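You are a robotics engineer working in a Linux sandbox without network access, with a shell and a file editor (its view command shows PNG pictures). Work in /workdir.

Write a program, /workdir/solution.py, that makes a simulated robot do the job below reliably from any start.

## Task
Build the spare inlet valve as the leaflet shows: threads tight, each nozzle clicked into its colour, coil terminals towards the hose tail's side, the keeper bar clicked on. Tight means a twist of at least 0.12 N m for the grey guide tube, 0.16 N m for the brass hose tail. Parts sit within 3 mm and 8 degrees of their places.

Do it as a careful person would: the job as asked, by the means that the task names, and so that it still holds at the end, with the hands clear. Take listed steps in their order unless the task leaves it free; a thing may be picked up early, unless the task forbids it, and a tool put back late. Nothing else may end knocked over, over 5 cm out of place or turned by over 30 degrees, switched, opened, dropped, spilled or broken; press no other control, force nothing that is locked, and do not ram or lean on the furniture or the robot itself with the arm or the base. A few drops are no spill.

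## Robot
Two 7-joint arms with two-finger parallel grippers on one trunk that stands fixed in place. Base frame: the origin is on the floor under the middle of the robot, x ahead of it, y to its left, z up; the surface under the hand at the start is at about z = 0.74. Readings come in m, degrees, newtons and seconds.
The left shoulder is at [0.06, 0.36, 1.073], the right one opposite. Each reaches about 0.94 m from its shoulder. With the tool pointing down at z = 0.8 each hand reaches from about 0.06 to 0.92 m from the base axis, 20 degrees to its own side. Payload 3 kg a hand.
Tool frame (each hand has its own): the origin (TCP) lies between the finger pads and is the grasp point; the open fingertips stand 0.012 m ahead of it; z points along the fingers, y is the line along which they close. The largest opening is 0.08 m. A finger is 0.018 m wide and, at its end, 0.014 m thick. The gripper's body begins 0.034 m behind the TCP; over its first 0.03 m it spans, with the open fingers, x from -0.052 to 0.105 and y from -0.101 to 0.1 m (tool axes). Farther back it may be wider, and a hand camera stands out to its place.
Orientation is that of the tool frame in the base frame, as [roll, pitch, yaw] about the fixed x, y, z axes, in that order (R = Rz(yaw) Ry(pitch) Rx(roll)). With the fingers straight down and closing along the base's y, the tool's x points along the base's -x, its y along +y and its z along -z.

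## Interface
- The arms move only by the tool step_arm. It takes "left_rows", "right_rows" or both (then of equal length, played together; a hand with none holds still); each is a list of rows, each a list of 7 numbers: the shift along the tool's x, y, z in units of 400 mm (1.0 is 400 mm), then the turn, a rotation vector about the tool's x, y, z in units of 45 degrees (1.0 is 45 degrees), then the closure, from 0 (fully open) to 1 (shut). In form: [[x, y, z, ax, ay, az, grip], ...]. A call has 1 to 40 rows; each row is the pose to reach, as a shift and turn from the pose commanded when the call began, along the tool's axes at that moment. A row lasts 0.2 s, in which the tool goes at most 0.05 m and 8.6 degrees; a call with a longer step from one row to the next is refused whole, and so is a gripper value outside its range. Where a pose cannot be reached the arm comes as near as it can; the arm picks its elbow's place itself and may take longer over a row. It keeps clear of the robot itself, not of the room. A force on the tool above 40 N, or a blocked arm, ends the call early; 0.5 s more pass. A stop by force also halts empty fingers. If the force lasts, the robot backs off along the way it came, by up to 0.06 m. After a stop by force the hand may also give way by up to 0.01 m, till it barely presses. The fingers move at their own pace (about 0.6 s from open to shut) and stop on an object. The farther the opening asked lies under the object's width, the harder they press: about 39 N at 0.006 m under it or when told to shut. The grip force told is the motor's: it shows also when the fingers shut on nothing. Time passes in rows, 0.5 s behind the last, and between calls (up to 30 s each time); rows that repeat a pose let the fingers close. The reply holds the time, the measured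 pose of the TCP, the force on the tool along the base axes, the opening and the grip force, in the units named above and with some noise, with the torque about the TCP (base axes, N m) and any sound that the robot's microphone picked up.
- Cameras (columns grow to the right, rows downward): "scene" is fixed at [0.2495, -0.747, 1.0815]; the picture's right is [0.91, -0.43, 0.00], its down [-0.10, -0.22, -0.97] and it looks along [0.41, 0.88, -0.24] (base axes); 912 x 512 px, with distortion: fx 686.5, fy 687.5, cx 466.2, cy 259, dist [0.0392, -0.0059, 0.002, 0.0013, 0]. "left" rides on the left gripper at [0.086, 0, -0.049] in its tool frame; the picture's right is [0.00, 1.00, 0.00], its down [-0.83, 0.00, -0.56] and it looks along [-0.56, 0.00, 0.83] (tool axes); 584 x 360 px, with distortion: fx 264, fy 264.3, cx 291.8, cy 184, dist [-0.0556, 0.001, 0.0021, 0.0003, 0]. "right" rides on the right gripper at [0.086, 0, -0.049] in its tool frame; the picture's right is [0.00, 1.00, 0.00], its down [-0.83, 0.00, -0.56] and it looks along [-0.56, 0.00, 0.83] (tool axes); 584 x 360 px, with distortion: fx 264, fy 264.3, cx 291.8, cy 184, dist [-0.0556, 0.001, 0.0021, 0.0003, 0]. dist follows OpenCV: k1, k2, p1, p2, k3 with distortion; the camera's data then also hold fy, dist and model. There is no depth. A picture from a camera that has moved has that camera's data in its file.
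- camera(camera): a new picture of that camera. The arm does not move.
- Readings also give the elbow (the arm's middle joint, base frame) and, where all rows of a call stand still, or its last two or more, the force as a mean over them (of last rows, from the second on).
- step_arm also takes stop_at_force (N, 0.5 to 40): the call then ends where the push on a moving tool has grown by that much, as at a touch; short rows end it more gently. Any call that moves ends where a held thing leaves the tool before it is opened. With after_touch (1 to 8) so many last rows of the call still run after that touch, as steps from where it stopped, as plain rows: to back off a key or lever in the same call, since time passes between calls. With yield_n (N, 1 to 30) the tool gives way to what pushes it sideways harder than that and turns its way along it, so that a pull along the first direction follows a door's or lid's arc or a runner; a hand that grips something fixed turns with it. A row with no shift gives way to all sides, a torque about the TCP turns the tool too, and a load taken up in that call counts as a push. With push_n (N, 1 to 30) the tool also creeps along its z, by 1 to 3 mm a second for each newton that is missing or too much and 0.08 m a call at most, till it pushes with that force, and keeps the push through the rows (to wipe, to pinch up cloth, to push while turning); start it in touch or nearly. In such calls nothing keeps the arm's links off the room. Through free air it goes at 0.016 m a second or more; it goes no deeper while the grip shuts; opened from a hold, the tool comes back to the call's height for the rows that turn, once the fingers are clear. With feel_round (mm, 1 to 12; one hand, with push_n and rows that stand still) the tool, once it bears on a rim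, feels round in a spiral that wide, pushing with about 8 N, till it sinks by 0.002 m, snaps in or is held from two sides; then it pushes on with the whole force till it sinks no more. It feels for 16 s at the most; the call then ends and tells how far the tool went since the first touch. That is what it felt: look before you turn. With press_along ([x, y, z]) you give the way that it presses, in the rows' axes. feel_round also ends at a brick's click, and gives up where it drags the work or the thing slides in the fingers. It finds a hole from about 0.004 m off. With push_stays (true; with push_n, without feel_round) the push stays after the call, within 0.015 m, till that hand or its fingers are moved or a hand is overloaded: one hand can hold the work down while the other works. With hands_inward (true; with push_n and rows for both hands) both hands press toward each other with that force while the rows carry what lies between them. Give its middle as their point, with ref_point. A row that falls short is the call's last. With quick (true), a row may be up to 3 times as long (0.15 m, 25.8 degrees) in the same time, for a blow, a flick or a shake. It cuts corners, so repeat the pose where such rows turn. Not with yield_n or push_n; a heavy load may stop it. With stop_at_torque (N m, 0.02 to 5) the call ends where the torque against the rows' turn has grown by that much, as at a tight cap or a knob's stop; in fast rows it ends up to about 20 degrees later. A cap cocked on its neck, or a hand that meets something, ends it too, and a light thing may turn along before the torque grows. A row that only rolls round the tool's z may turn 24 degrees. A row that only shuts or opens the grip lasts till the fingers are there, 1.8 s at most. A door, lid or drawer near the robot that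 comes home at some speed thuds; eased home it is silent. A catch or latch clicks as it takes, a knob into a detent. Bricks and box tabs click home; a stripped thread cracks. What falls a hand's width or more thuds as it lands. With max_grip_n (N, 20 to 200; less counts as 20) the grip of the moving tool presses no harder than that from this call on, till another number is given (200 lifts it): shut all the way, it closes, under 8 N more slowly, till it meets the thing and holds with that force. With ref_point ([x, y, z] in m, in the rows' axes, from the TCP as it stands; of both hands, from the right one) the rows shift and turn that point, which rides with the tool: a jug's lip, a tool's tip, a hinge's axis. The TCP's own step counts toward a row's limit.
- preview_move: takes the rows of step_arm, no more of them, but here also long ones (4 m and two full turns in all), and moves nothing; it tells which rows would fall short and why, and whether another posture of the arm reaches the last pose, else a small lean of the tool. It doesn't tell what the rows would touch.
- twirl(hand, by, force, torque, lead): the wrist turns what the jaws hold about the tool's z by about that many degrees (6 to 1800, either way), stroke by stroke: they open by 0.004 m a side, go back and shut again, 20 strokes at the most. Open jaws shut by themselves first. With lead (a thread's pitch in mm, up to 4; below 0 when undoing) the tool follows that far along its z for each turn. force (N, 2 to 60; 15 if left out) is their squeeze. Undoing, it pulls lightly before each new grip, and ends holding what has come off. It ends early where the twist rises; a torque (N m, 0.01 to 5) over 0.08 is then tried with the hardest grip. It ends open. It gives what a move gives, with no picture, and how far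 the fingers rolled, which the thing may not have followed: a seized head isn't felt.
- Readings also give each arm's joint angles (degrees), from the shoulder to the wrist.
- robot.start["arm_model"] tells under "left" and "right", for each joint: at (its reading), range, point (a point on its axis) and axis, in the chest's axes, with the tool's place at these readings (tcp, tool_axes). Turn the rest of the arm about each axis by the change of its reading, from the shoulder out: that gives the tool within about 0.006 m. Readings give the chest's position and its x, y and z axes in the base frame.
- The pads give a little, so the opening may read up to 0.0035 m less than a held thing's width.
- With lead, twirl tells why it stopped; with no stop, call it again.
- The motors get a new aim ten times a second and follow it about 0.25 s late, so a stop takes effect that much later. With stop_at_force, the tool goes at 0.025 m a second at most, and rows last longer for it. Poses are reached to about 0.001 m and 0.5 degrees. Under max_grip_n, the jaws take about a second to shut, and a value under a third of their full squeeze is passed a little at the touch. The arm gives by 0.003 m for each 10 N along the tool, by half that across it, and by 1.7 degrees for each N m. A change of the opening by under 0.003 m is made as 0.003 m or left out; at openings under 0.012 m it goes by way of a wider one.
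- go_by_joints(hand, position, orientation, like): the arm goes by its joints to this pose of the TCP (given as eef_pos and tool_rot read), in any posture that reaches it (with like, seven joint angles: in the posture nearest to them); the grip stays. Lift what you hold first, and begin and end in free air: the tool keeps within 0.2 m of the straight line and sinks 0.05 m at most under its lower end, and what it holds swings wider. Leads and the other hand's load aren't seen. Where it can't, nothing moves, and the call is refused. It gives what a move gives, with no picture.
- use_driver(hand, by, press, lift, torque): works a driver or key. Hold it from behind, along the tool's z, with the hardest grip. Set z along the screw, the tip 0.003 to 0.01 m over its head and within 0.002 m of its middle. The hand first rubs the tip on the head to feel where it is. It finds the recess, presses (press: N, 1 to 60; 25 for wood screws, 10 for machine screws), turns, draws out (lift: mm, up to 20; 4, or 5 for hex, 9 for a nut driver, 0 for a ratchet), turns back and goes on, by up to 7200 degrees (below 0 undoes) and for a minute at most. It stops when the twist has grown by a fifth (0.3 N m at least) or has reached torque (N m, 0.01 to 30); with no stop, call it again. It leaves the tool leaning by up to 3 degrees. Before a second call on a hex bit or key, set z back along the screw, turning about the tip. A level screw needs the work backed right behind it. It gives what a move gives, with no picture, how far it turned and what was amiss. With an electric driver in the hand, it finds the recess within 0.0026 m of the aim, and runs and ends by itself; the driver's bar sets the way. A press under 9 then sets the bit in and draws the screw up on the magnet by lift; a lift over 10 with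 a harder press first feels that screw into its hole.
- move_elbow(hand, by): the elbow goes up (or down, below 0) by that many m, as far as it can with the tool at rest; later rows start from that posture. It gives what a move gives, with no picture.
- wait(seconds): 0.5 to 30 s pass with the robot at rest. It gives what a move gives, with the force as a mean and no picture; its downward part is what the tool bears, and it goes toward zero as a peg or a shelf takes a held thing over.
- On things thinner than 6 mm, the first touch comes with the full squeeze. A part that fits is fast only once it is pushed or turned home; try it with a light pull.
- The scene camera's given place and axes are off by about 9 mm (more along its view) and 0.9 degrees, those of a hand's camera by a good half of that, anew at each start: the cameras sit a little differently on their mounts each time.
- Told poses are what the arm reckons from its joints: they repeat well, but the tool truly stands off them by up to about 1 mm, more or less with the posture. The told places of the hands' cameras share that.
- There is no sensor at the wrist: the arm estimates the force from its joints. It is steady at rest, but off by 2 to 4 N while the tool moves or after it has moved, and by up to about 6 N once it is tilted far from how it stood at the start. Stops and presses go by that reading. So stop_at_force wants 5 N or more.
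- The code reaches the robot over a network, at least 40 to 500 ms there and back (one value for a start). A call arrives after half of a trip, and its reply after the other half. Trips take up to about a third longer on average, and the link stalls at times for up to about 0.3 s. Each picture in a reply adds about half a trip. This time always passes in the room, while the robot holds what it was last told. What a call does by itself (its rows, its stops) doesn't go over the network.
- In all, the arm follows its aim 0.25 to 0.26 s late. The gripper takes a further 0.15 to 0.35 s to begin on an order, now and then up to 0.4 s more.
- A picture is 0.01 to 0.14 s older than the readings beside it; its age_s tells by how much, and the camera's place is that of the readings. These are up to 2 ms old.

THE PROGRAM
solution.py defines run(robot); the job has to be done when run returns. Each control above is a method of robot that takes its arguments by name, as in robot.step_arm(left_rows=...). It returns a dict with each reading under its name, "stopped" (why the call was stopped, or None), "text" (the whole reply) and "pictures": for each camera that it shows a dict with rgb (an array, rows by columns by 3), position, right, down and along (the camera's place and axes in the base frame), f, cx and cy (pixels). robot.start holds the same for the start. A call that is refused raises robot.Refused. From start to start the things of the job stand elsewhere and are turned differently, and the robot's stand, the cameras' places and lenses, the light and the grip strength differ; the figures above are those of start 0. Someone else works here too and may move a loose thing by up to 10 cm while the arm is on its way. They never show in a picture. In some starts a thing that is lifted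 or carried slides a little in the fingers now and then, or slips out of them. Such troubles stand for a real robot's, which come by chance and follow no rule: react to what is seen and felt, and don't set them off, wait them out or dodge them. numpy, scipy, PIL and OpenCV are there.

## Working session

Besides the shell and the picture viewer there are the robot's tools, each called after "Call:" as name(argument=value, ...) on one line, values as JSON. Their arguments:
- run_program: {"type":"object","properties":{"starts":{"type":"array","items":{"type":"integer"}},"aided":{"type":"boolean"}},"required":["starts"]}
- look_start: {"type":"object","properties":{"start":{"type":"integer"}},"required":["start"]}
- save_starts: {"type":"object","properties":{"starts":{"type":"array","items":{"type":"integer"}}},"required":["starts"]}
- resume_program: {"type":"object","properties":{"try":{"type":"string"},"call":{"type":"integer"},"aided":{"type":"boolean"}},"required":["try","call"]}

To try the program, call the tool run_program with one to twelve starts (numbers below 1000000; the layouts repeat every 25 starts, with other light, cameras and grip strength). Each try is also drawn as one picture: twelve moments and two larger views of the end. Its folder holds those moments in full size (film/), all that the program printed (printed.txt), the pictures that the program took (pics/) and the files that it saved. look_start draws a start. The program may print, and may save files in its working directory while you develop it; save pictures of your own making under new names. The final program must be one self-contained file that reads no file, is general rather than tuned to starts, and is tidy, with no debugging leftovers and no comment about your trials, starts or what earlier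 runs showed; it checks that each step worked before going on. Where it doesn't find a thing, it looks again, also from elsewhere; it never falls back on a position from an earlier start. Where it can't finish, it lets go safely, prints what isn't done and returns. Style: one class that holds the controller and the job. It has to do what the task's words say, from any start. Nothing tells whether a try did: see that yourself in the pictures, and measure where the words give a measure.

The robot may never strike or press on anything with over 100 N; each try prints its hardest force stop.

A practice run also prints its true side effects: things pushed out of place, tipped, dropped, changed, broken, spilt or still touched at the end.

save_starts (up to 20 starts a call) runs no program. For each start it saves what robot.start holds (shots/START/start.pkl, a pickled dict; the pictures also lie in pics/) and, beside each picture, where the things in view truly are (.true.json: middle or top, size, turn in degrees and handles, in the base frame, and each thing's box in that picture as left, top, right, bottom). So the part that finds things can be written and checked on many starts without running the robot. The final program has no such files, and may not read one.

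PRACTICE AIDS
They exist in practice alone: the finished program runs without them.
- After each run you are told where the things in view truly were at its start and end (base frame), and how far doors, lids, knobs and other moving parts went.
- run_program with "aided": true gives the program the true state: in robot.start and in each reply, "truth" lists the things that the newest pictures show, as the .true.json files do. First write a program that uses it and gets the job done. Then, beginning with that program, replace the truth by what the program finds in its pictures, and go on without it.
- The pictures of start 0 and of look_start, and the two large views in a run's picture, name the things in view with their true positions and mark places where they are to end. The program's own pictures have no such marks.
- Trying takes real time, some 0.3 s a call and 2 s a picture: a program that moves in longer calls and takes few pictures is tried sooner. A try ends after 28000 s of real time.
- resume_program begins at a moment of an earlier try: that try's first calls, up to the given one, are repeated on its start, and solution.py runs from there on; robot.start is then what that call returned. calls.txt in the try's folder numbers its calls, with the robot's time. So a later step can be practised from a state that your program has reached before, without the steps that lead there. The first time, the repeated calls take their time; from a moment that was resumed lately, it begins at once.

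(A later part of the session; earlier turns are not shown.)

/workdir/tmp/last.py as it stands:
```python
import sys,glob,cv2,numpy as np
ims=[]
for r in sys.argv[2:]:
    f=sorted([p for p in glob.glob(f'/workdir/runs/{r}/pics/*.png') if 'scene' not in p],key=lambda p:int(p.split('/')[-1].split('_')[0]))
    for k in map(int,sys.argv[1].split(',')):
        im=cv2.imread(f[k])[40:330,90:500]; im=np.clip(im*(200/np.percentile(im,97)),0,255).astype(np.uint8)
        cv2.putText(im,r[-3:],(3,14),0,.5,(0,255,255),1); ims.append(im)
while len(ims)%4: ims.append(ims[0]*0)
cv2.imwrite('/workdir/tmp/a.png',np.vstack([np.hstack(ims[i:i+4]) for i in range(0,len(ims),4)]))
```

View /workdir/tmp/a.png

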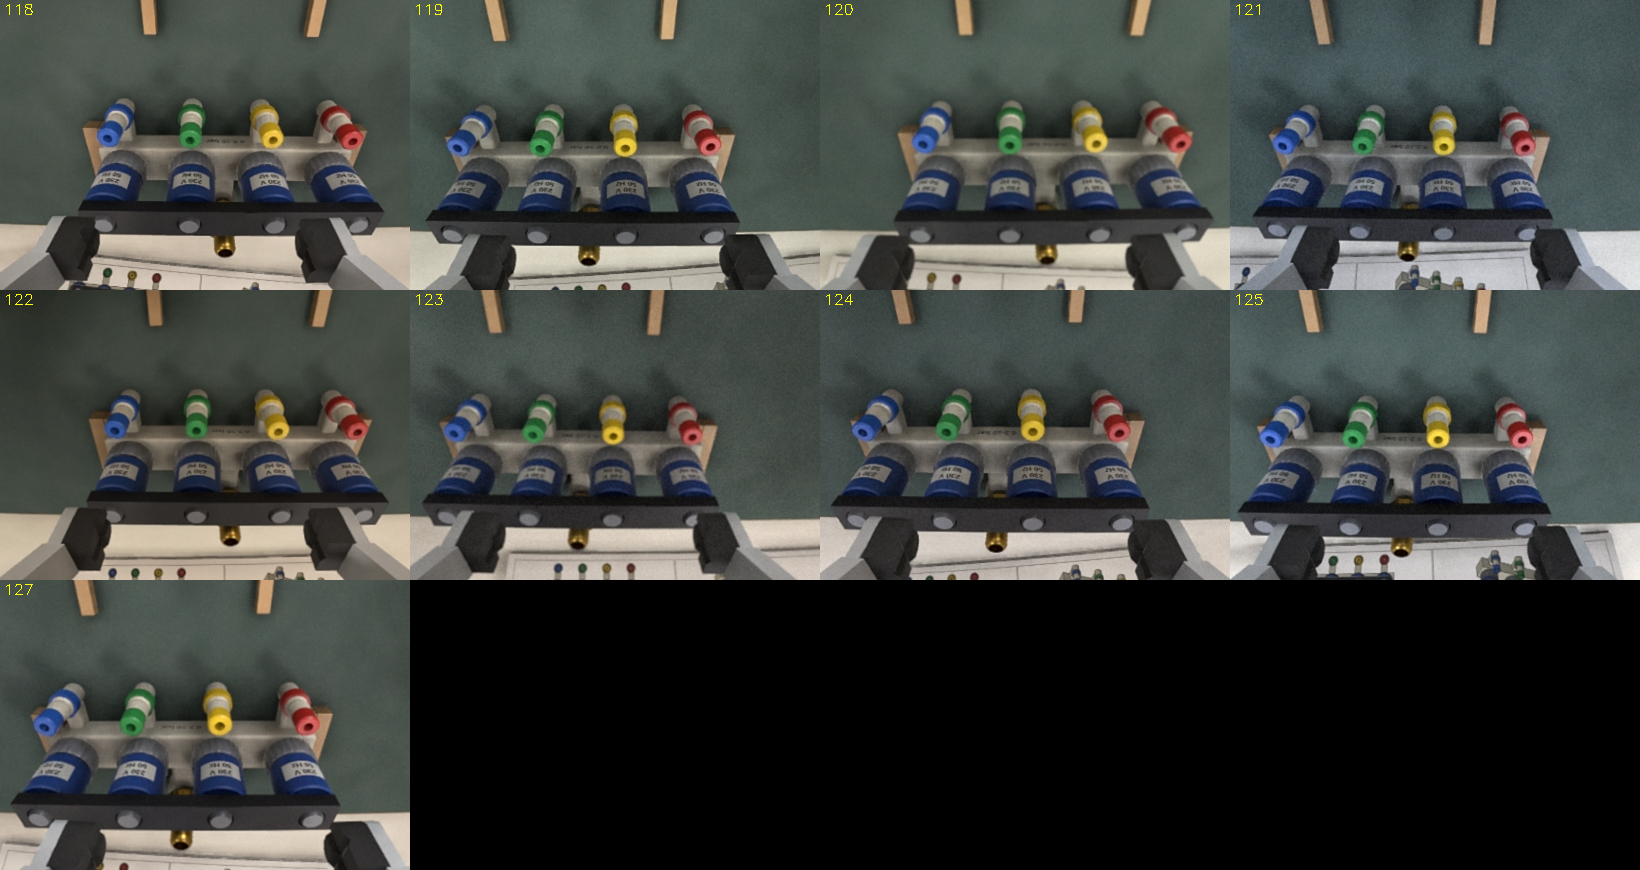

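Call:
run_program(starts=[129,130,131,132,133,134,135,136,137,151])

```text
start 129: the program ran to its end; ended at 1443 s after 627 calls; force stops 0; side effects: none; picture: runs/038_start129/film.png
truly, at the start (base frame, m): diaphragm plunger middle [0.654, 0.126, 0.764], turned -143.0 degrees; blue solenoid coil middle [0.522, -0.204, 0.766], turned -110.0 degrees; diaphragm plunger middle [0.722, 0.131, 0.764], turned 44.0 degrees; blue solenoid coil middle [0.621, -0.275, 0.766], turned 90.0 degrees; diaphragm plunger middle [0.457, 0.012, 0.747], turned -117.0 degrees; blue solenoid coil middle [0.762, -0.264, 0.766], turned -6.0 degrees; diaphragm plunger middle [0.76, 0.034, 0.764], turned 47.0 degrees; blue solenoid coil middle [0.738, -0.191, 0.766], turned 64.0 degrees; orange inlet strainer middle [0.501, 0.099, 0.765], turned -32.0 degrees; grey guide tube middle [0.538, 0.195, 0.779], turned -90.0 degrees; red flow nozzle middle [0.741, -0.379, 0.747], turned -107.0 degrees; grey guide tube middle [0.598, 0.195, 0.779], turned -90.0 degrees; yellow flow nozzle middle [0.716, -0.31, 0.758], turned -128.0 degrees; grey guide tube middle [0.614, 0.242, 0.764], turned 4.0 degrees; green flow nozzle middle [0.581, -0.37, 0.747], turned 144.0 degrees; grey guide tube middle [0.749, 0.326, 0.753], turned 155.0 degrees
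truly, at the end (base frame, m): blue solenoid coil middle [0.665, -0.066, 0.805], turned -91.0 degrees; blue solenoid coil middle [0.665, -0.117, 0.805], turned -89.0 degrees; grey guide tube middle [0.658, -0.014, 0.803], turned -105.0 degrees; grey guide tube middle [0.658, 0.038, 0.803], turned -150.0 degrees; grey guide tube middle [0.658, -0.066, 0.803], turned 8.0 degrees; green flow nozzle middle [0.618, -0.066, 0.787], turned -17.0 degrees; grey guide tube middle [0.658, -0.118, 0.803], turned 1.0 degrees; blue flow nozzle middle [0.618, -0.118, 0.787], turned -2.0 degrees; brass hose tail middle [0.71, -0.04, 0.794], turned 171.0 degrees; black keeper bar middle [0.658, -0.04, 0.825], turned -90.0 degrees
Mishap: the plunger is not where it was.
The valve is built.

start 130: the program ran to its end; ended at 1525 s after 632 calls; force stops 0; side effects: none; picture: runs/038_start130/film.png
truly, at the start (base frame, m): diaphragm plunger middle [0.691, 0.179, 0.764], turned -64.0 degrees; blue solenoid coil middle [0.682, -0.129, 0.766], turned 111.0 degrees; diaphragm plunger middle [0.745, 0.193, 0.764], turned -40.0 degrees; blue solenoid coil middle [0.6, -0.222, 0.766], turned -163.0 degrees; diaphragm plunger middle [0.604, 0.071, 0.764], turned 23.0 degrees; blue solenoid coil middle [0.76, -0.155, 0.766], turned -90.0 degrees; diaphragm plunger middle [0.644, 0.241, 0.764], turned 93.0 degrees; blue solenoid coil middle [0.748, -0.209, 0.766], turned -112.0 degrees; orange inlet strainer middle [0.826, 0.225, 0.765], turned 8.0 degrees; grey guide tube middle [0.864, 0.046, 0.758], turned -63.0 degrees; red flow nozzle middle [0.613, -0.287, 0.758], turned 164.0 degrees; grey guide tube middle [0.694, 0.283, 0.764], turned 120.0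 degrees; yellow flow nozzle middle [0.683, -0.319, 0.747], turned -143.0 degrees; grey guide tube middle [0.758, 0.245, 0.779], turned -90.0 degrees; green flow nozzle middle [0.792, -0.293, 0.758], turned 138.0 degrees; grey guide tube middle [0.927, 0.246, 0.753], turned 5.0 degrees
truly, at the end (base frame, m): blue solenoid coil middle [0.765, 0.036, 0.805], turned -89.0 degrees; blue solenoid coil middle [0.765, 0.089, 0.805], turned -88.0 degrees; blue solenoid coil middle [0.765, -0.068, 0.805], turned -92.0 degrees; blue solenoid coil middle [0.765, -0.016, 0.805], turned -90.0 degrees; grey guide tube middle [0.758, -0.068, 0.803], turned -4.0 degrees; red flow nozzle middle [0.719, 0.088, 0.786], turned -1.0 degrees; grey guide tube middle [0.758, 0.036, 0.803], turned 43.0 degrees; yellow flow nozzle middle [0.718, 0.036, 0.786], turned -1.0 degrees; grey guide tube middle [0.758, 0.088, 0.803], turned -150.0 degrees; green flow nozzle middle [0.718, -0.016, 0.786], turned 18.0 degrees; grey guide tube middle [0.758, -0.016, 0.803], turned 26.0 degrees; blue flow nozzle middle [0.718, -0.068, 0.787], turned 0.0 degrees; brass hose tail middle [0.81, 0.01, 0.794], turned -166.0 degrees; black keeper bar middle [0.758, 0.01, 0.825], turned -90.0 degrees
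Mishap: the green nozzle is not where it was.
The valve is built.

start 131: the program ran to its end; ended at 1318 s after 579 calls; force stops 0; side effects: none; picture: runs/038_start131/film.png
truly, at the start (base frame, m): diaphragm plunger middle [0.546, 0.309, 0.764], turned 174.0 degrees; blue solenoid coil middle [0.546, -0.094, 0.766], turned 149.0 degrees; diaphragm plunger middle [0.711, 0.236, 0.764], turned 47.0 degrees; blue solenoid coil middle [0.661, -0.079, 0.766], turned 118.0 degrees; diaphragm plunger middle [0.643, 0.284, 0.764], turned -139.0 degrees; blue solenoid coil middle [0.753, -0.138, 0.766], turned -45.0 degrees; diaphragm plunger middle [0.546, 0.199, 0.764], turned -111.0 degrees; blue solenoid coil middle [0.828, -0.037, 0.76], turned -164.0 degrees; orange inlet strainer middle [0.589, 0.284, 0.765], turned -56.0 degrees; grey guide tube middle [0.544, 0.149, 0.757], turned 120.0 degrees; red flow nozzle middle [0.736, -0.293, 0.747], turned -122.0 degrees; grey guide tube middle [0.685, 0.354, 0.764], turned -92.0 degrees; yellow flow nozzle middle [0.573, -0.246, 0.758], turned 88.0 degrees; grey guide tube middle [0.708, 0.295, 0.779], turned -90.0 degrees; green flow nozzle middle [0.608, -0.237, 0.758], turned 32.0 degrees; grey guide tube middle [0.868, 0.311, 0.753], turned -98.0 degrees
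truly, at the end (base frame, m): blue solenoid coil middle [0.715, 0.139, 0.805], turned -88.0 degrees; blue solenoid coil middle [0.715, 0.035, 0.805], turned -90.0 degrees; blue solenoid coil middle [0.715, 0.086, 0.805], turned -91.0 degrees; blue solenoid coil middle [0.715, -0.017, 0.805], turned -90.0 degrees; grey guide tube middle [0.708, 0.034, 0.803], turned -36.0 degrees; red flow nozzle middle [0.668, 0.138, 0.787], turned -13.0 degrees; grey guide tube middle [0.708, 0.086, 0.803], turned 14.0 degrees; yellow flow nozzle middle [0.668, 0.086, 0.787], turned -17.0 degrees; grey guide tube middle [0.708, 0.138, 0.803], turned -150.0 degrees; green flow nozzle middle [0.668, 0.034, 0.787], turned 12.0 degrees; grey guide tube middle [0.708, -0.018, 0.803], turned 44.0 degrees; blue flow nozzle middle [0.668, -0.018, 0.787], turned 0.0 degrees; brass hose tail middle [0.76, 0.06, 0.794], turned -166.0 degrees; black keeper bar middle [0.708, 0.06, 0.825], turned -90.0 degrees
The valve is built.

start 132: the program ran to its end; ended at 1679 s after 663 calls; force stops 0; side effects: none; picture: runs/038_start132/film.png
truly, at the start (base frame, m): diaphragm plunger middle [0.648, 0.242, 0.764], turned -52.0 degrees; blue solenoid coil middle [0.557, -0.08, 0.766], turned -172.0 degrees; diaphragm plunger middle [0.754, 0.279, 0.764], turned 71.0 degrees; blue solenoid coil middle [0.65, -0.105, 0.766], turned -90.0 degrees; diaphragm plunger middle [0.708, 0.22, 0.764], turned -90.0 degrees; blue solenoid coil middle [0.525, 0.065, 0.758], turned 85.0 degrees; diaphragm plunger middle [0.841, 0.029, 0.747], turned -132.0 degrees; blue solenoid coil middle [0.787, -0.178, 0.766], turned -165.0 degrees; orange inlet strainer middle [0.807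, 0.259, 0.765], turned 97.0 degrees; grey guide tube middle [0.547, 0.275, 0.758], turned 40.0 degrees; red flow nozzle middle [0.641, -0.264, 0.747], turned -47.0 degrees; grey guide tube middle [0.648, 0.295, 0.779], turned -90.0 degrees; yellow flow nozzle middle [0.568, -0.227, 0.758], turned -126.0 degrees; grey guide tube middle [0.692, 0.382, 0.757], turned 61.0 degrees; green flow nozzle middle [0.591, -0.274, 0.747], turned -139.0 degrees; grey guide tube middle [0.796, 0.437, 0.753], turned 98.0 degrees
truly, at the end (base frame, m): blue solenoid coil middle [0.715, 0.086, 0.805], turned -90.0 degrees; blue solenoid coil middle [0.715, 0.137, 0.805], turned -90.0 degrees; blue solenoid coil middle [0.715, -0.019, 0.805], turned -90.0 degrees; blue solenoid coil middle [0.715, 0.033, 0.805], turned -91.0 degrees; grey guide tube middle [0.708, 0.086, 0.803], turned 20.0 degrees; red flow nozzle middle [0.668, 0.138, 0.787], turned 29.0 degrees; grey guide tube middle [0.708, 0.138, 0.803], turned -150.0 degrees; yellow flow nozzle middle [0.668, 0.086, 0.786], turned -12.0 degrees; grey guide tube middle [0.708, -0.018, 0.803], turned -60.0 degrees; green flow nozzle middle [0.668, 0.034, 0.787], turned 137.0 degrees; grey guide tube middle [0.708, 0.034, 0.803], turned 15.0 degrees; blue flow nozzle middle [0.668, -0.018, 0.787], turned 60.0 degrees; brass hose tail middle [0.76, 0.06, 0.794], turned -6.0 degrees; black keeper bar middle [0.708, 0.06, 0.825], turned -90.0 degrees
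Mishap: the plunger is not where it was.
The valve is built.

start 133: the program ran to its end; ended at 1458 s after 627 calls; force stops 0; side effects: none; picture: runs/038_start133/film.png
truly, at the start (base frame, m): diaphragm plunger middle [0.468, 0.03, 0.747], turned -102.0 degrees; blue solenoid coil middle [0.467, -0.145, 0.754], turned 95.0 degrees; diaphragm plunger middle [0.761, 0.122, 0.764], turned 173.0 degrees; blue solenoid coil middle [0.6, -0.055, 0.766], turned -90.0 degrees; diaphragm plunger middle [0.758, 0.183, 0.764], turned 71.0 degrees; blue solenoid coil middle [0.762, -0.057, 0.766], turned -18.0 degrees; diaphragm plunger middle [0.517, 0.228, 0.764], turned 115.0 degrees; blue solenoid coil middle [0.757, 0.016, 0.766], turned 174.0 degrees; orange inlet strainer middle [0.645, 0.296, 0.765], turned 8.0 degrees; grey guide tube middle [0.5, 0.36, 0.764], turned 89.0 degrees; red flow nozzle middle [0.537, -0.22, 0.747], turned -80.0 degrees; grey guide tube middle [0.598, 0.345, 0.779], turned -90.0 degrees; yellow flow nozzle middle [0.558, -0.181, 0.758], turned 160.0 degrees; grey guide tube middle [0.628, 0.408, 0.758], turned -90.0 degrees; green flow nozzle middle [0.614, -0.23, 0.747], turned -167.0 degrees; grey guide tube middle [0.756, 0.442, 0.753], turned 124.0 degrees
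truly, at the end (base frame, m): blue solenoid coil middle [0.664, 0.033, 0.805], turned -91.0 degrees; blue solenoid coil middle [0.664, 0.136, 0.805], turned -91.0 degrees; blue solenoid coil middle [0.665, 0.189, 0.805], turned -90.0 degrees; blue solenoid coil middle [0.664, 0.085, 0.805], turned -89.0 degrees; grey guide tube middle [0.658, 0.136, 0.803], turned 49.0 degrees; red flow nozzle middle [0.618, 0.188, 0.786], turned -17.0 degrees; grey guide tube middle [0.658, 0.188, 0.803], turned -90.0 degrees; yellow flow nozzle middle [0.618, 0.136, 0.787], turned 15.0 degrees; grey guide tube middle [0.658, 0.084, 0.803], turned 31.0 degrees; green flow nozzle middle [0.618, 0.084, 0.786], turned 0.0 degrees; grey guide tube middle [0.658, 0.032, 0.803], turned 33.0 degrees; blue flow nozzle middle [0.618, 0.032, 0.787], turned 15.0 degrees; brass hose tail middle [0.71, 0.11, 0.794], turned -173.0 degrees; black keeper bar middle [0.658, 0.11, 0.825], turned -90.0 degrees; inlet valve body middle [0.666, 0.11, 0.769], turned -90.0 degrees; inlet valve work board middle [0.628, 0.11, 0.751], turned -90.0 degrees
The valve is built.

start 134: the program ran to its end; ended at 1433 s after 598 calls; force stops 0; side effects: none; picture: runs/038_start134/film.png
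truly, at the start (base frame, m): diaphragm plunger middle [0.688, 0.301, 0.747], turned 125.0 degrees; blue solenoid coil middle [0.529, -0.167, 0.761], turned -15.0 degrees; diaphragm plunger middle [0.81, 0.147, 0.764], turned -70.0 degrees; blue solenoid coil middle [0.605, -0.225, 0.766], turned 20.0 degrees; diaphragm plunger middle [0.811, -0.081, 0.764], turned 91.0 degrees; blue solenoid coil middle [0.71, -0.205, 0.766], turned -90.0 degrees; diaphragm plunger middle [0.553, 0.039, 0.764], turned -124.0 degrees; blue solenoid coil middle [0.805, -0.232, 0.766], turned -71.0 degrees; orange inlet strainer middle [0.606, 0.153, 0.765], turned -168.0 degrees; grey guide tube middle [0.541, 0.161, 0.757], turned -136.0 degrees; red flow nozzle middle [0.608, -0.349, 0.758], turned 175.0 degrees; grey guide tube middle [0.648, 0.195, 0.779], turned -90.0 degrees; yellow flow nozzle middle [0.53, -0.334, 0.747], turned -129.0 degrees; grey guide tube middle [0.708, 0.195, 0.779], turned -90.0 degrees; green flow nozzle middle [0.552, -0.374, 0.747], turned -118.0 degrees; grey guide tube middle [0.794, 0.3, 0.753], turned 21.0 degrees
truly, at the end (base frame, m): blue solenoid coil middle [0.715, -0.118, 0.805], turned -89.0 degrees; blue solenoid coil middle [0.714, -0.014, 0.805], turned -89.0 degrees; blue solenoid coil middle [0.715, -0.065, 0.805], turned -92.0 degrees; blue solenoid coil middle [0.715, 0.038, 0.805], turned -91.0 degrees; grey guide tube middle [0.708, -0.066, 0.803], turned 31.0 degrees; red flow nozzle middle [0.668, 0.038, 0.786], turned -29.0 degrees; grey guide tube middle [0.708, 0.038, 0.803], turned -90.0 degrees; yellow flow nozzle middle [0.668, -0.014, 0.787], turned 0.0 degrees; grey guide tube middle [0.708, -0.014, 0.803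], turned -104.0 degrees; green flow nozzle middle [0.668, -0.066, 0.786], turned 0.0 degrees; grey guide tube middle [0.708, -0.118, 0.803], turned -51.0 degrees; blue flow nozzle middle [0.669, -0.118, 0.787], turned 0.0 degrees; brass hose tail middle [0.76, -0.039, 0.794], turned -100.0 degrees; black keeper bar middle [0.708, -0.04, 0.825], turned -90.0 degrees
The valve is built.

start 135: the program ran to its end; ended at 1377 s after 597 calls; force stops 0; side effects: none; picture: runs/038_start135/film.png
truly, at the start (base frame, m): diaphragm plunger middle [0.466, 0.301, 0.747], turned 103.0 degrees; blue solenoid coil middle [0.5, -0.085, 0.766], turned 164.0 degrees; diaphragm plunger middle [0.699, 0.269, 0.764], turned 53.0 degrees; blue solenoid coil middle [0.461, 0.101, 0.754], turned 90.0 degrees; diaphragm plunger middle [0.757, 0.025, 0.764], turned -22.0 degrees; blue solenoid coil middle [0.617, -0.055, 0.766], turned 164.0 degrees; diaphragm plunger middle [0.758, 0.117, 0.764], turned -6.0 degrees; blue solenoid coil middle [0.731, -0.135, 0.766], turned 29.0 degrees; orange inlet strainer middle [0.645, 0.272, 0.765], turned -27.0 degrees; grey guide tube middle [0.786, 0.237, 0.753], turned 115.0 degrees; red flow nozzle middle [0.603, -0.224, 0.747], turned -49.0 degrees; grey guide tube middle [0.598, 0.345, 0.779], turned -90.0 degrees; yellow flow nozzle middle [0.703, -0.227, 0.747], turned -59.0 degrees; grey guide tube middle [0.658, 0.345, 0.779], turned -90.0 degrees; green flow nozzle middle [0.786, -0.157, 0.747], turned -20.0 degrees; grey guide tube middle [0.726, 0.448, 0.753], turned -163.0 degrees
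truly, at the end (base frame, m): blue solenoid coil middle [0.665, 0.136, 0.805], turned -92.0 degrees; blue solenoid coil middle [0.664, 0.031, 0.805], turned -90.0 degrees; blue solenoid coil middle [0.664, 0.188, 0.805], turned -91.0 degrees; blue solenoid coil middle [0.664, 0.084, 0.805], turned -89.0 degrees; grey guide tube middle [0.658, 0.032, 0.803], turned 171.0 degrees; red flow nozzle middle [0.618, 0.188, 0.786], turned -17.0 degrees; grey guide tube middle [0.658, 0.188, 0.803], turned -90.0 degrees; yellow flow nozzle middle [0.618, 0.136, 0.787], turned 0.0 degrees; grey guide tube middle [0.658, 0.136, 0.803], turned -120.0 degrees; green flow nozzle middle [0.618, 0.084, 0.786], turned 2.0 degrees; grey guide tube middle [0.658, 0.084, 0.803], turned 61.0 degrees; blue flow nozzle middle [0.618, 0.032, 0.786], turned -88.0 degrees; brass hose tail middle [0.71, 0.11, 0.794], turned 84.0 degrees; black keeper bar middle [0.658, 0.11, 0.825], turned -90.0 degrees; inlet valve body middle [0.666, 0.11, 0.769], turned -90.0 degrees; inlet valve work board middle [0.628, 0.11, 0.751], turned -90.0 degrees
The valve is built.

start 136: the program ran to its end; ended at 1819 s after 692 calls; force stops 0; side effects: none; picture: runs/038_start136/film.png
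truly, at the start (base frame, m): diaphragm plunger middle [0.792, 0.305, 0.764], turned -28.0 degrees; blue solenoid coil middle [0.659, -0.183, 0.766], turned 53.0 degrees; diaphragm plunger middle [0.858, 0.117, 0.764], turned 32.0 degrees; blue solenoid coil middle [0.599, -0.047, 0.766], turned -178.0 degrees; diaphragm plunger middle [0.785, 0.197, 0.764], turned -14.0 degrees; blue solenoid coil middle [0.76, -0.155, 0.766], turned -90.0 degrees; diaphragm plunger middle [0.838, 0.176, 0.764], turned 25.0 degrees; blue solenoid coil middle [0.867, -0.161, 0.766], turned -66.0 degrees; orange inlet strainer middle [0.71, 0.24, 0.765], turned -139.0 degrees; grey guide tube middle [0.625, 0.193, 0.764], turned 139.0 degrees; red flow nozzle middle [0.877, -0.257, 0.747], turned -43.0 degrees; grey guide tube middle [0.726, 0.324, 0.758], turned 92.0 degrees; yellow flow nozzle middle [0.78, -0.313, 0.747], turned 85.0 degrees; grey guide tube middle [0.758, 0.245, 0.779], turned -90.0 degrees; green flow nozzle middle [0.69, -0.283, 0.758], turned 33.0 degrees; grey guide tube middle [0.874, 0.288, 0.758], turned 140.0 degrees
truly, at the end (base frame, m): blue solenoid coil middle [0.765, 0.088, 0.805], turned -92.0 degrees; blue solenoid coil middle [0.765, 0.036, 0.805], turned -91.0 degrees; blue solenoid coil middle [0.765, -0.016, 0.805], turned -92.0 degrees; blue solenoid coil middle [0.765, -0.068, 0.805], turned -89.0 degrees; grey guide tube middle [0.758, 0.036, 0.803], turned -47.0 degrees; red flow nozzle middle [0.718, 0.088, 0.787], turned -29.0 degrees; grey guide tube middle [0.758, -0.016, 0.803], turned 45.0 degrees; yellow flow nozzle middle [0.718, 0.036, 0.787], turned 0.0 degrees; grey guide tube middle [0.758, 0.088, 0.803], turned -150.0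 degrees; green flow nozzle middle [0.718, -0.016, 0.787], turned 15.0 degrees; grey guide tube middle [0.758, -0.068, 0.803], turned 15.0 degrees; blue flow nozzle middle [0.718, -0.068, 0.787], turned -3.0 degrees; brass hose tail middle [0.81, 0.01, 0.794], turned -148.0 degrees; black keeper bar middle [0.758, 0.01, 0.825], turned -90.0 degrees
Mishap: the plunger is not where it was.
The valve is built.

start 137: the program ran to its end; ended at 1465 s after 628 calls; force stops 0; side effects: none; picture: runs/038_start137/film.png
truly, at the start (base frame, m): diaphragm plunger middle [0.533, 0.042, 0.754], turned -60.0 degrees; blue solenoid coil middle [0.617, -0.205, 0.766], turned 169.0 degrees; diaphragm plunger middle [0.743, 0.26, 0.764], turned -134.0 degrees; blue solenoid coil middle [0.703, -0.21, 0.766], turned -1.0 degrees; diaphragm plunger middle [0.845, 0.18, 0.747], turned -96.0 degrees; blue solenoid coil middle [0.761, -0.259, 0.766], turned 92.0 degrees; diaphragm plunger middle [0.733, 0.146, 0.764], turned 43.0 degrees; blue solenoid coil middle [0.788, -0.188, 0.766], turned -34.0 degrees; orange inlet strainer middle [0.7, 0.306, 0.749], turned 179.0 degrees; grey guide tube middle [0.544, 0.147, 0.758], turned -110.0 degrees; red flow nozzle middle [0.732, -0.357, 0.75], turned 47.0 degrees; grey guide tube middle [0.646, 0.27, 0.759], turned 70.0 degrees; yellow flow nozzle middle [0.629, -0.327, 0.758], turned -129.0 degrees; grey guide tube middle [0.708, 0.195, 0.779], turned -90.0 degrees; green flow nozzle middle [0.556, -0.31, 0.758], turned -44.0 degrees; grey guide tube middle [0.856, 0.228, 0.753], turned -16.0 degrees
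truly, at the end (base frame, m): blue solenoid coil middle [0.715, -0.118, 0.805], turned -90.0 degrees; blue solenoid coil middle [0.715, -0.014, 0.805], turned -88.0 degrees; blue solenoid coil middle [0.715, 0.038, 0.805], turned -90.0 degrees; blue solenoid coil middle [0.715, -0.066, 0.805], turned -89.0 degrees; grey guide tube middle [0.708, -0.118, 0.803], turned 88.0 degrees; red flow nozzle middle [0.668, 0.038, 0.786], turned -61.0 degrees; grey guide tube middle [0.708, -0.014, 0.803], turned 54.0 degrees; yellow flow nozzle middle [0.668, -0.014, 0.787], turned 17.0 degrees; grey guide tube middle [0.708, 0.038, 0.803], turned -90.0 degrees; green flow nozzle middle [0.668, -0.066, 0.787], turned 16.0 degrees; grey guide tube middle [0.708, -0.066, 0.803], turned -6.0 degrees; blue flow nozzle middle [0.668, -0.118, 0.786], turned -27.0 degrees; brass hose tail middle [0.76, -0.04, 0.794], turned -173.0 degrees; black keeper bar middle [0.708, -0.04, 0.825], turned -90.0 degrees
The valve is built.

start 151: the program ran to its end; ended at 1602 s after 672 calls; force stops 0; side effects: none; picture: runs/038_start151/film.png
truly, at the start (base frame, m): diaphragm plunger middle [0.567, -0.053, 0.747], turned 78.0 degrees; blue solenoid coil middle [0.593, -0.284, 0.766], turned 71.0 degrees; diaphragm plunger middle [0.681, 0.03, 0.764], turned -139.0 degrees; blue solenoid coil middle [0.718, -0.176, 0.766], turned -2.0 degrees; diaphragm plunger middle [0.859, 0.14, 0.764], turned -146.0 degrees; blue solenoid coil middle [0.859, -0.284, 0.766], turned -64.0 degrees; diaphragm plunger middle [0.559, 0.081, 0.747], turned -48.0 degrees; blue solenoid coil middle [0.775, -0.177, 0.766], turned 176.0 degrees; orange inlet strainer middle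 [0.628, 0.081, 0.765], turned 121.0 degrees; grey guide tube middle [0.575, 0.263, 0.757], turned -76.0 degrees; red flow nozzle middle [0.733, -0.399, 0.747], turned -123.0 degrees; grey guide tube middle [0.698, 0.195, 0.779], turned -90.0 degrees; yellow flow nozzle middle [0.583, -0.334, 0.747], turned 5.0 degrees; grey guide tube middle [0.785, 0.213, 0.764], turned 30.0 degrees; green flow nozzle middle [0.888, -0.309, 0.747], turned -77.0 degrees; grey guide tube middle [0.845, 0.28, 0.758], turned -112.0 degrees
truly, at the end (base frame, m): blue solenoid coil middle [0.765, -0.014, 0.805], turned -92.0 degrees; blue solenoid coil middle [0.765, -0.065, 0.805], turned -89.0 degrees; blue solenoid coil middle [0.764, 0.039, 0.805], turned -91.0 degrees; blue solenoid coil middle [0.765, -0.118, 0.805], turned -91.0 degrees; grey guide tube middle [0.758, -0.014, 0.803], turned -164.0 degrees; red flow nozzle middle [0.718, 0.038, 0.787], turned 30.0 degrees; grey guide tube middle [0.758, 0.038, 0.803], turned -150.0 degrees; yellow flow nozzle middle [0.718, -0.014, 0.787], turned -15.0 degrees; grey guide tube middle [0.758, -0.118, 0.803], turned 11.0 degrees; green flow nozzle middle [0.718, -0.066, 0.787], turned -106.0 degrees; grey guide tube middle [0.758, -0.066, 0.803], turned 26.0 degrees; blue flow nozzle middle [0.718, -0.118, 0.787], turned 0.0 degrees; brass hose tail middle [0.81, -0.04, 0.794], turned -149.0 degrees; black keeper bar middle [0.758, -0.04, 0.825], turned -90.0 degrees
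Mishap: the hose tail is not where it was.
The valve is built.
```

```bash
cd /workdir; cmp solution.py runs/038_start129/solution.py && cmp solution.py dev/final_v5.py && echo "same file as tested"; grep -nE "open\(|/workdir|truth|DBG|pickle|imwrite" solution.py; grep -n "print(" solution.py; grep -nE "^\s*#|  # " solution.py; python tmp/last.py -2 $(for s in 129 130 131 132 133 134 135 136 137 151; do echo 038_start$s; done)
```

```text
same file as tested
1814:            print(f"Not done: {', '.join(undone) or 'all of it'}.")
1816:            print(f"Fitted but not checked: {', '.join(unchecked)}.")
1818:            print("The valve is built.")
1833:                print(f"Mishap: {mishap}.")
24:# ---------------------------------------------------------------- poses
74:# ---------------------------------------------------------------- shapes
238:# ---------------------------------------------------------------- pictures
800:# ---------------------------------------------------------------- reach and room
1018:# ---------------------------------------------------------------- the job
1059:    # ------------------------------------------------------------ arms
1156:    # ------------------------------------------------------------ seeing
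1328:    # ------------------------------------------------------------ planning
1470:    # ------------------------------------------------------------ handling
```

View /workdir/tmp/a.png

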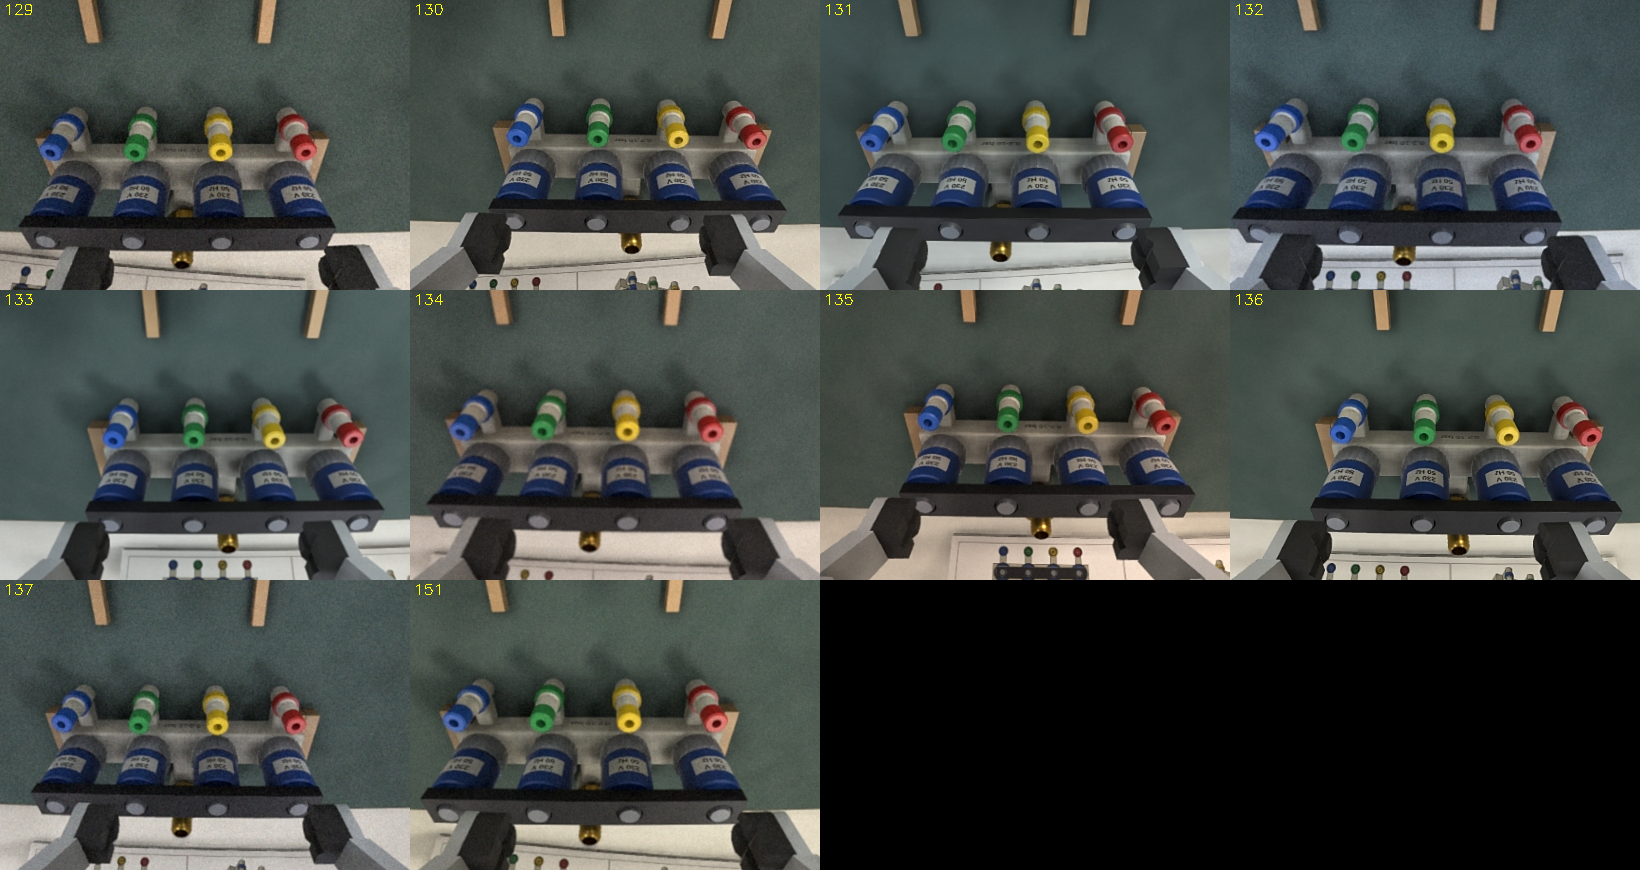

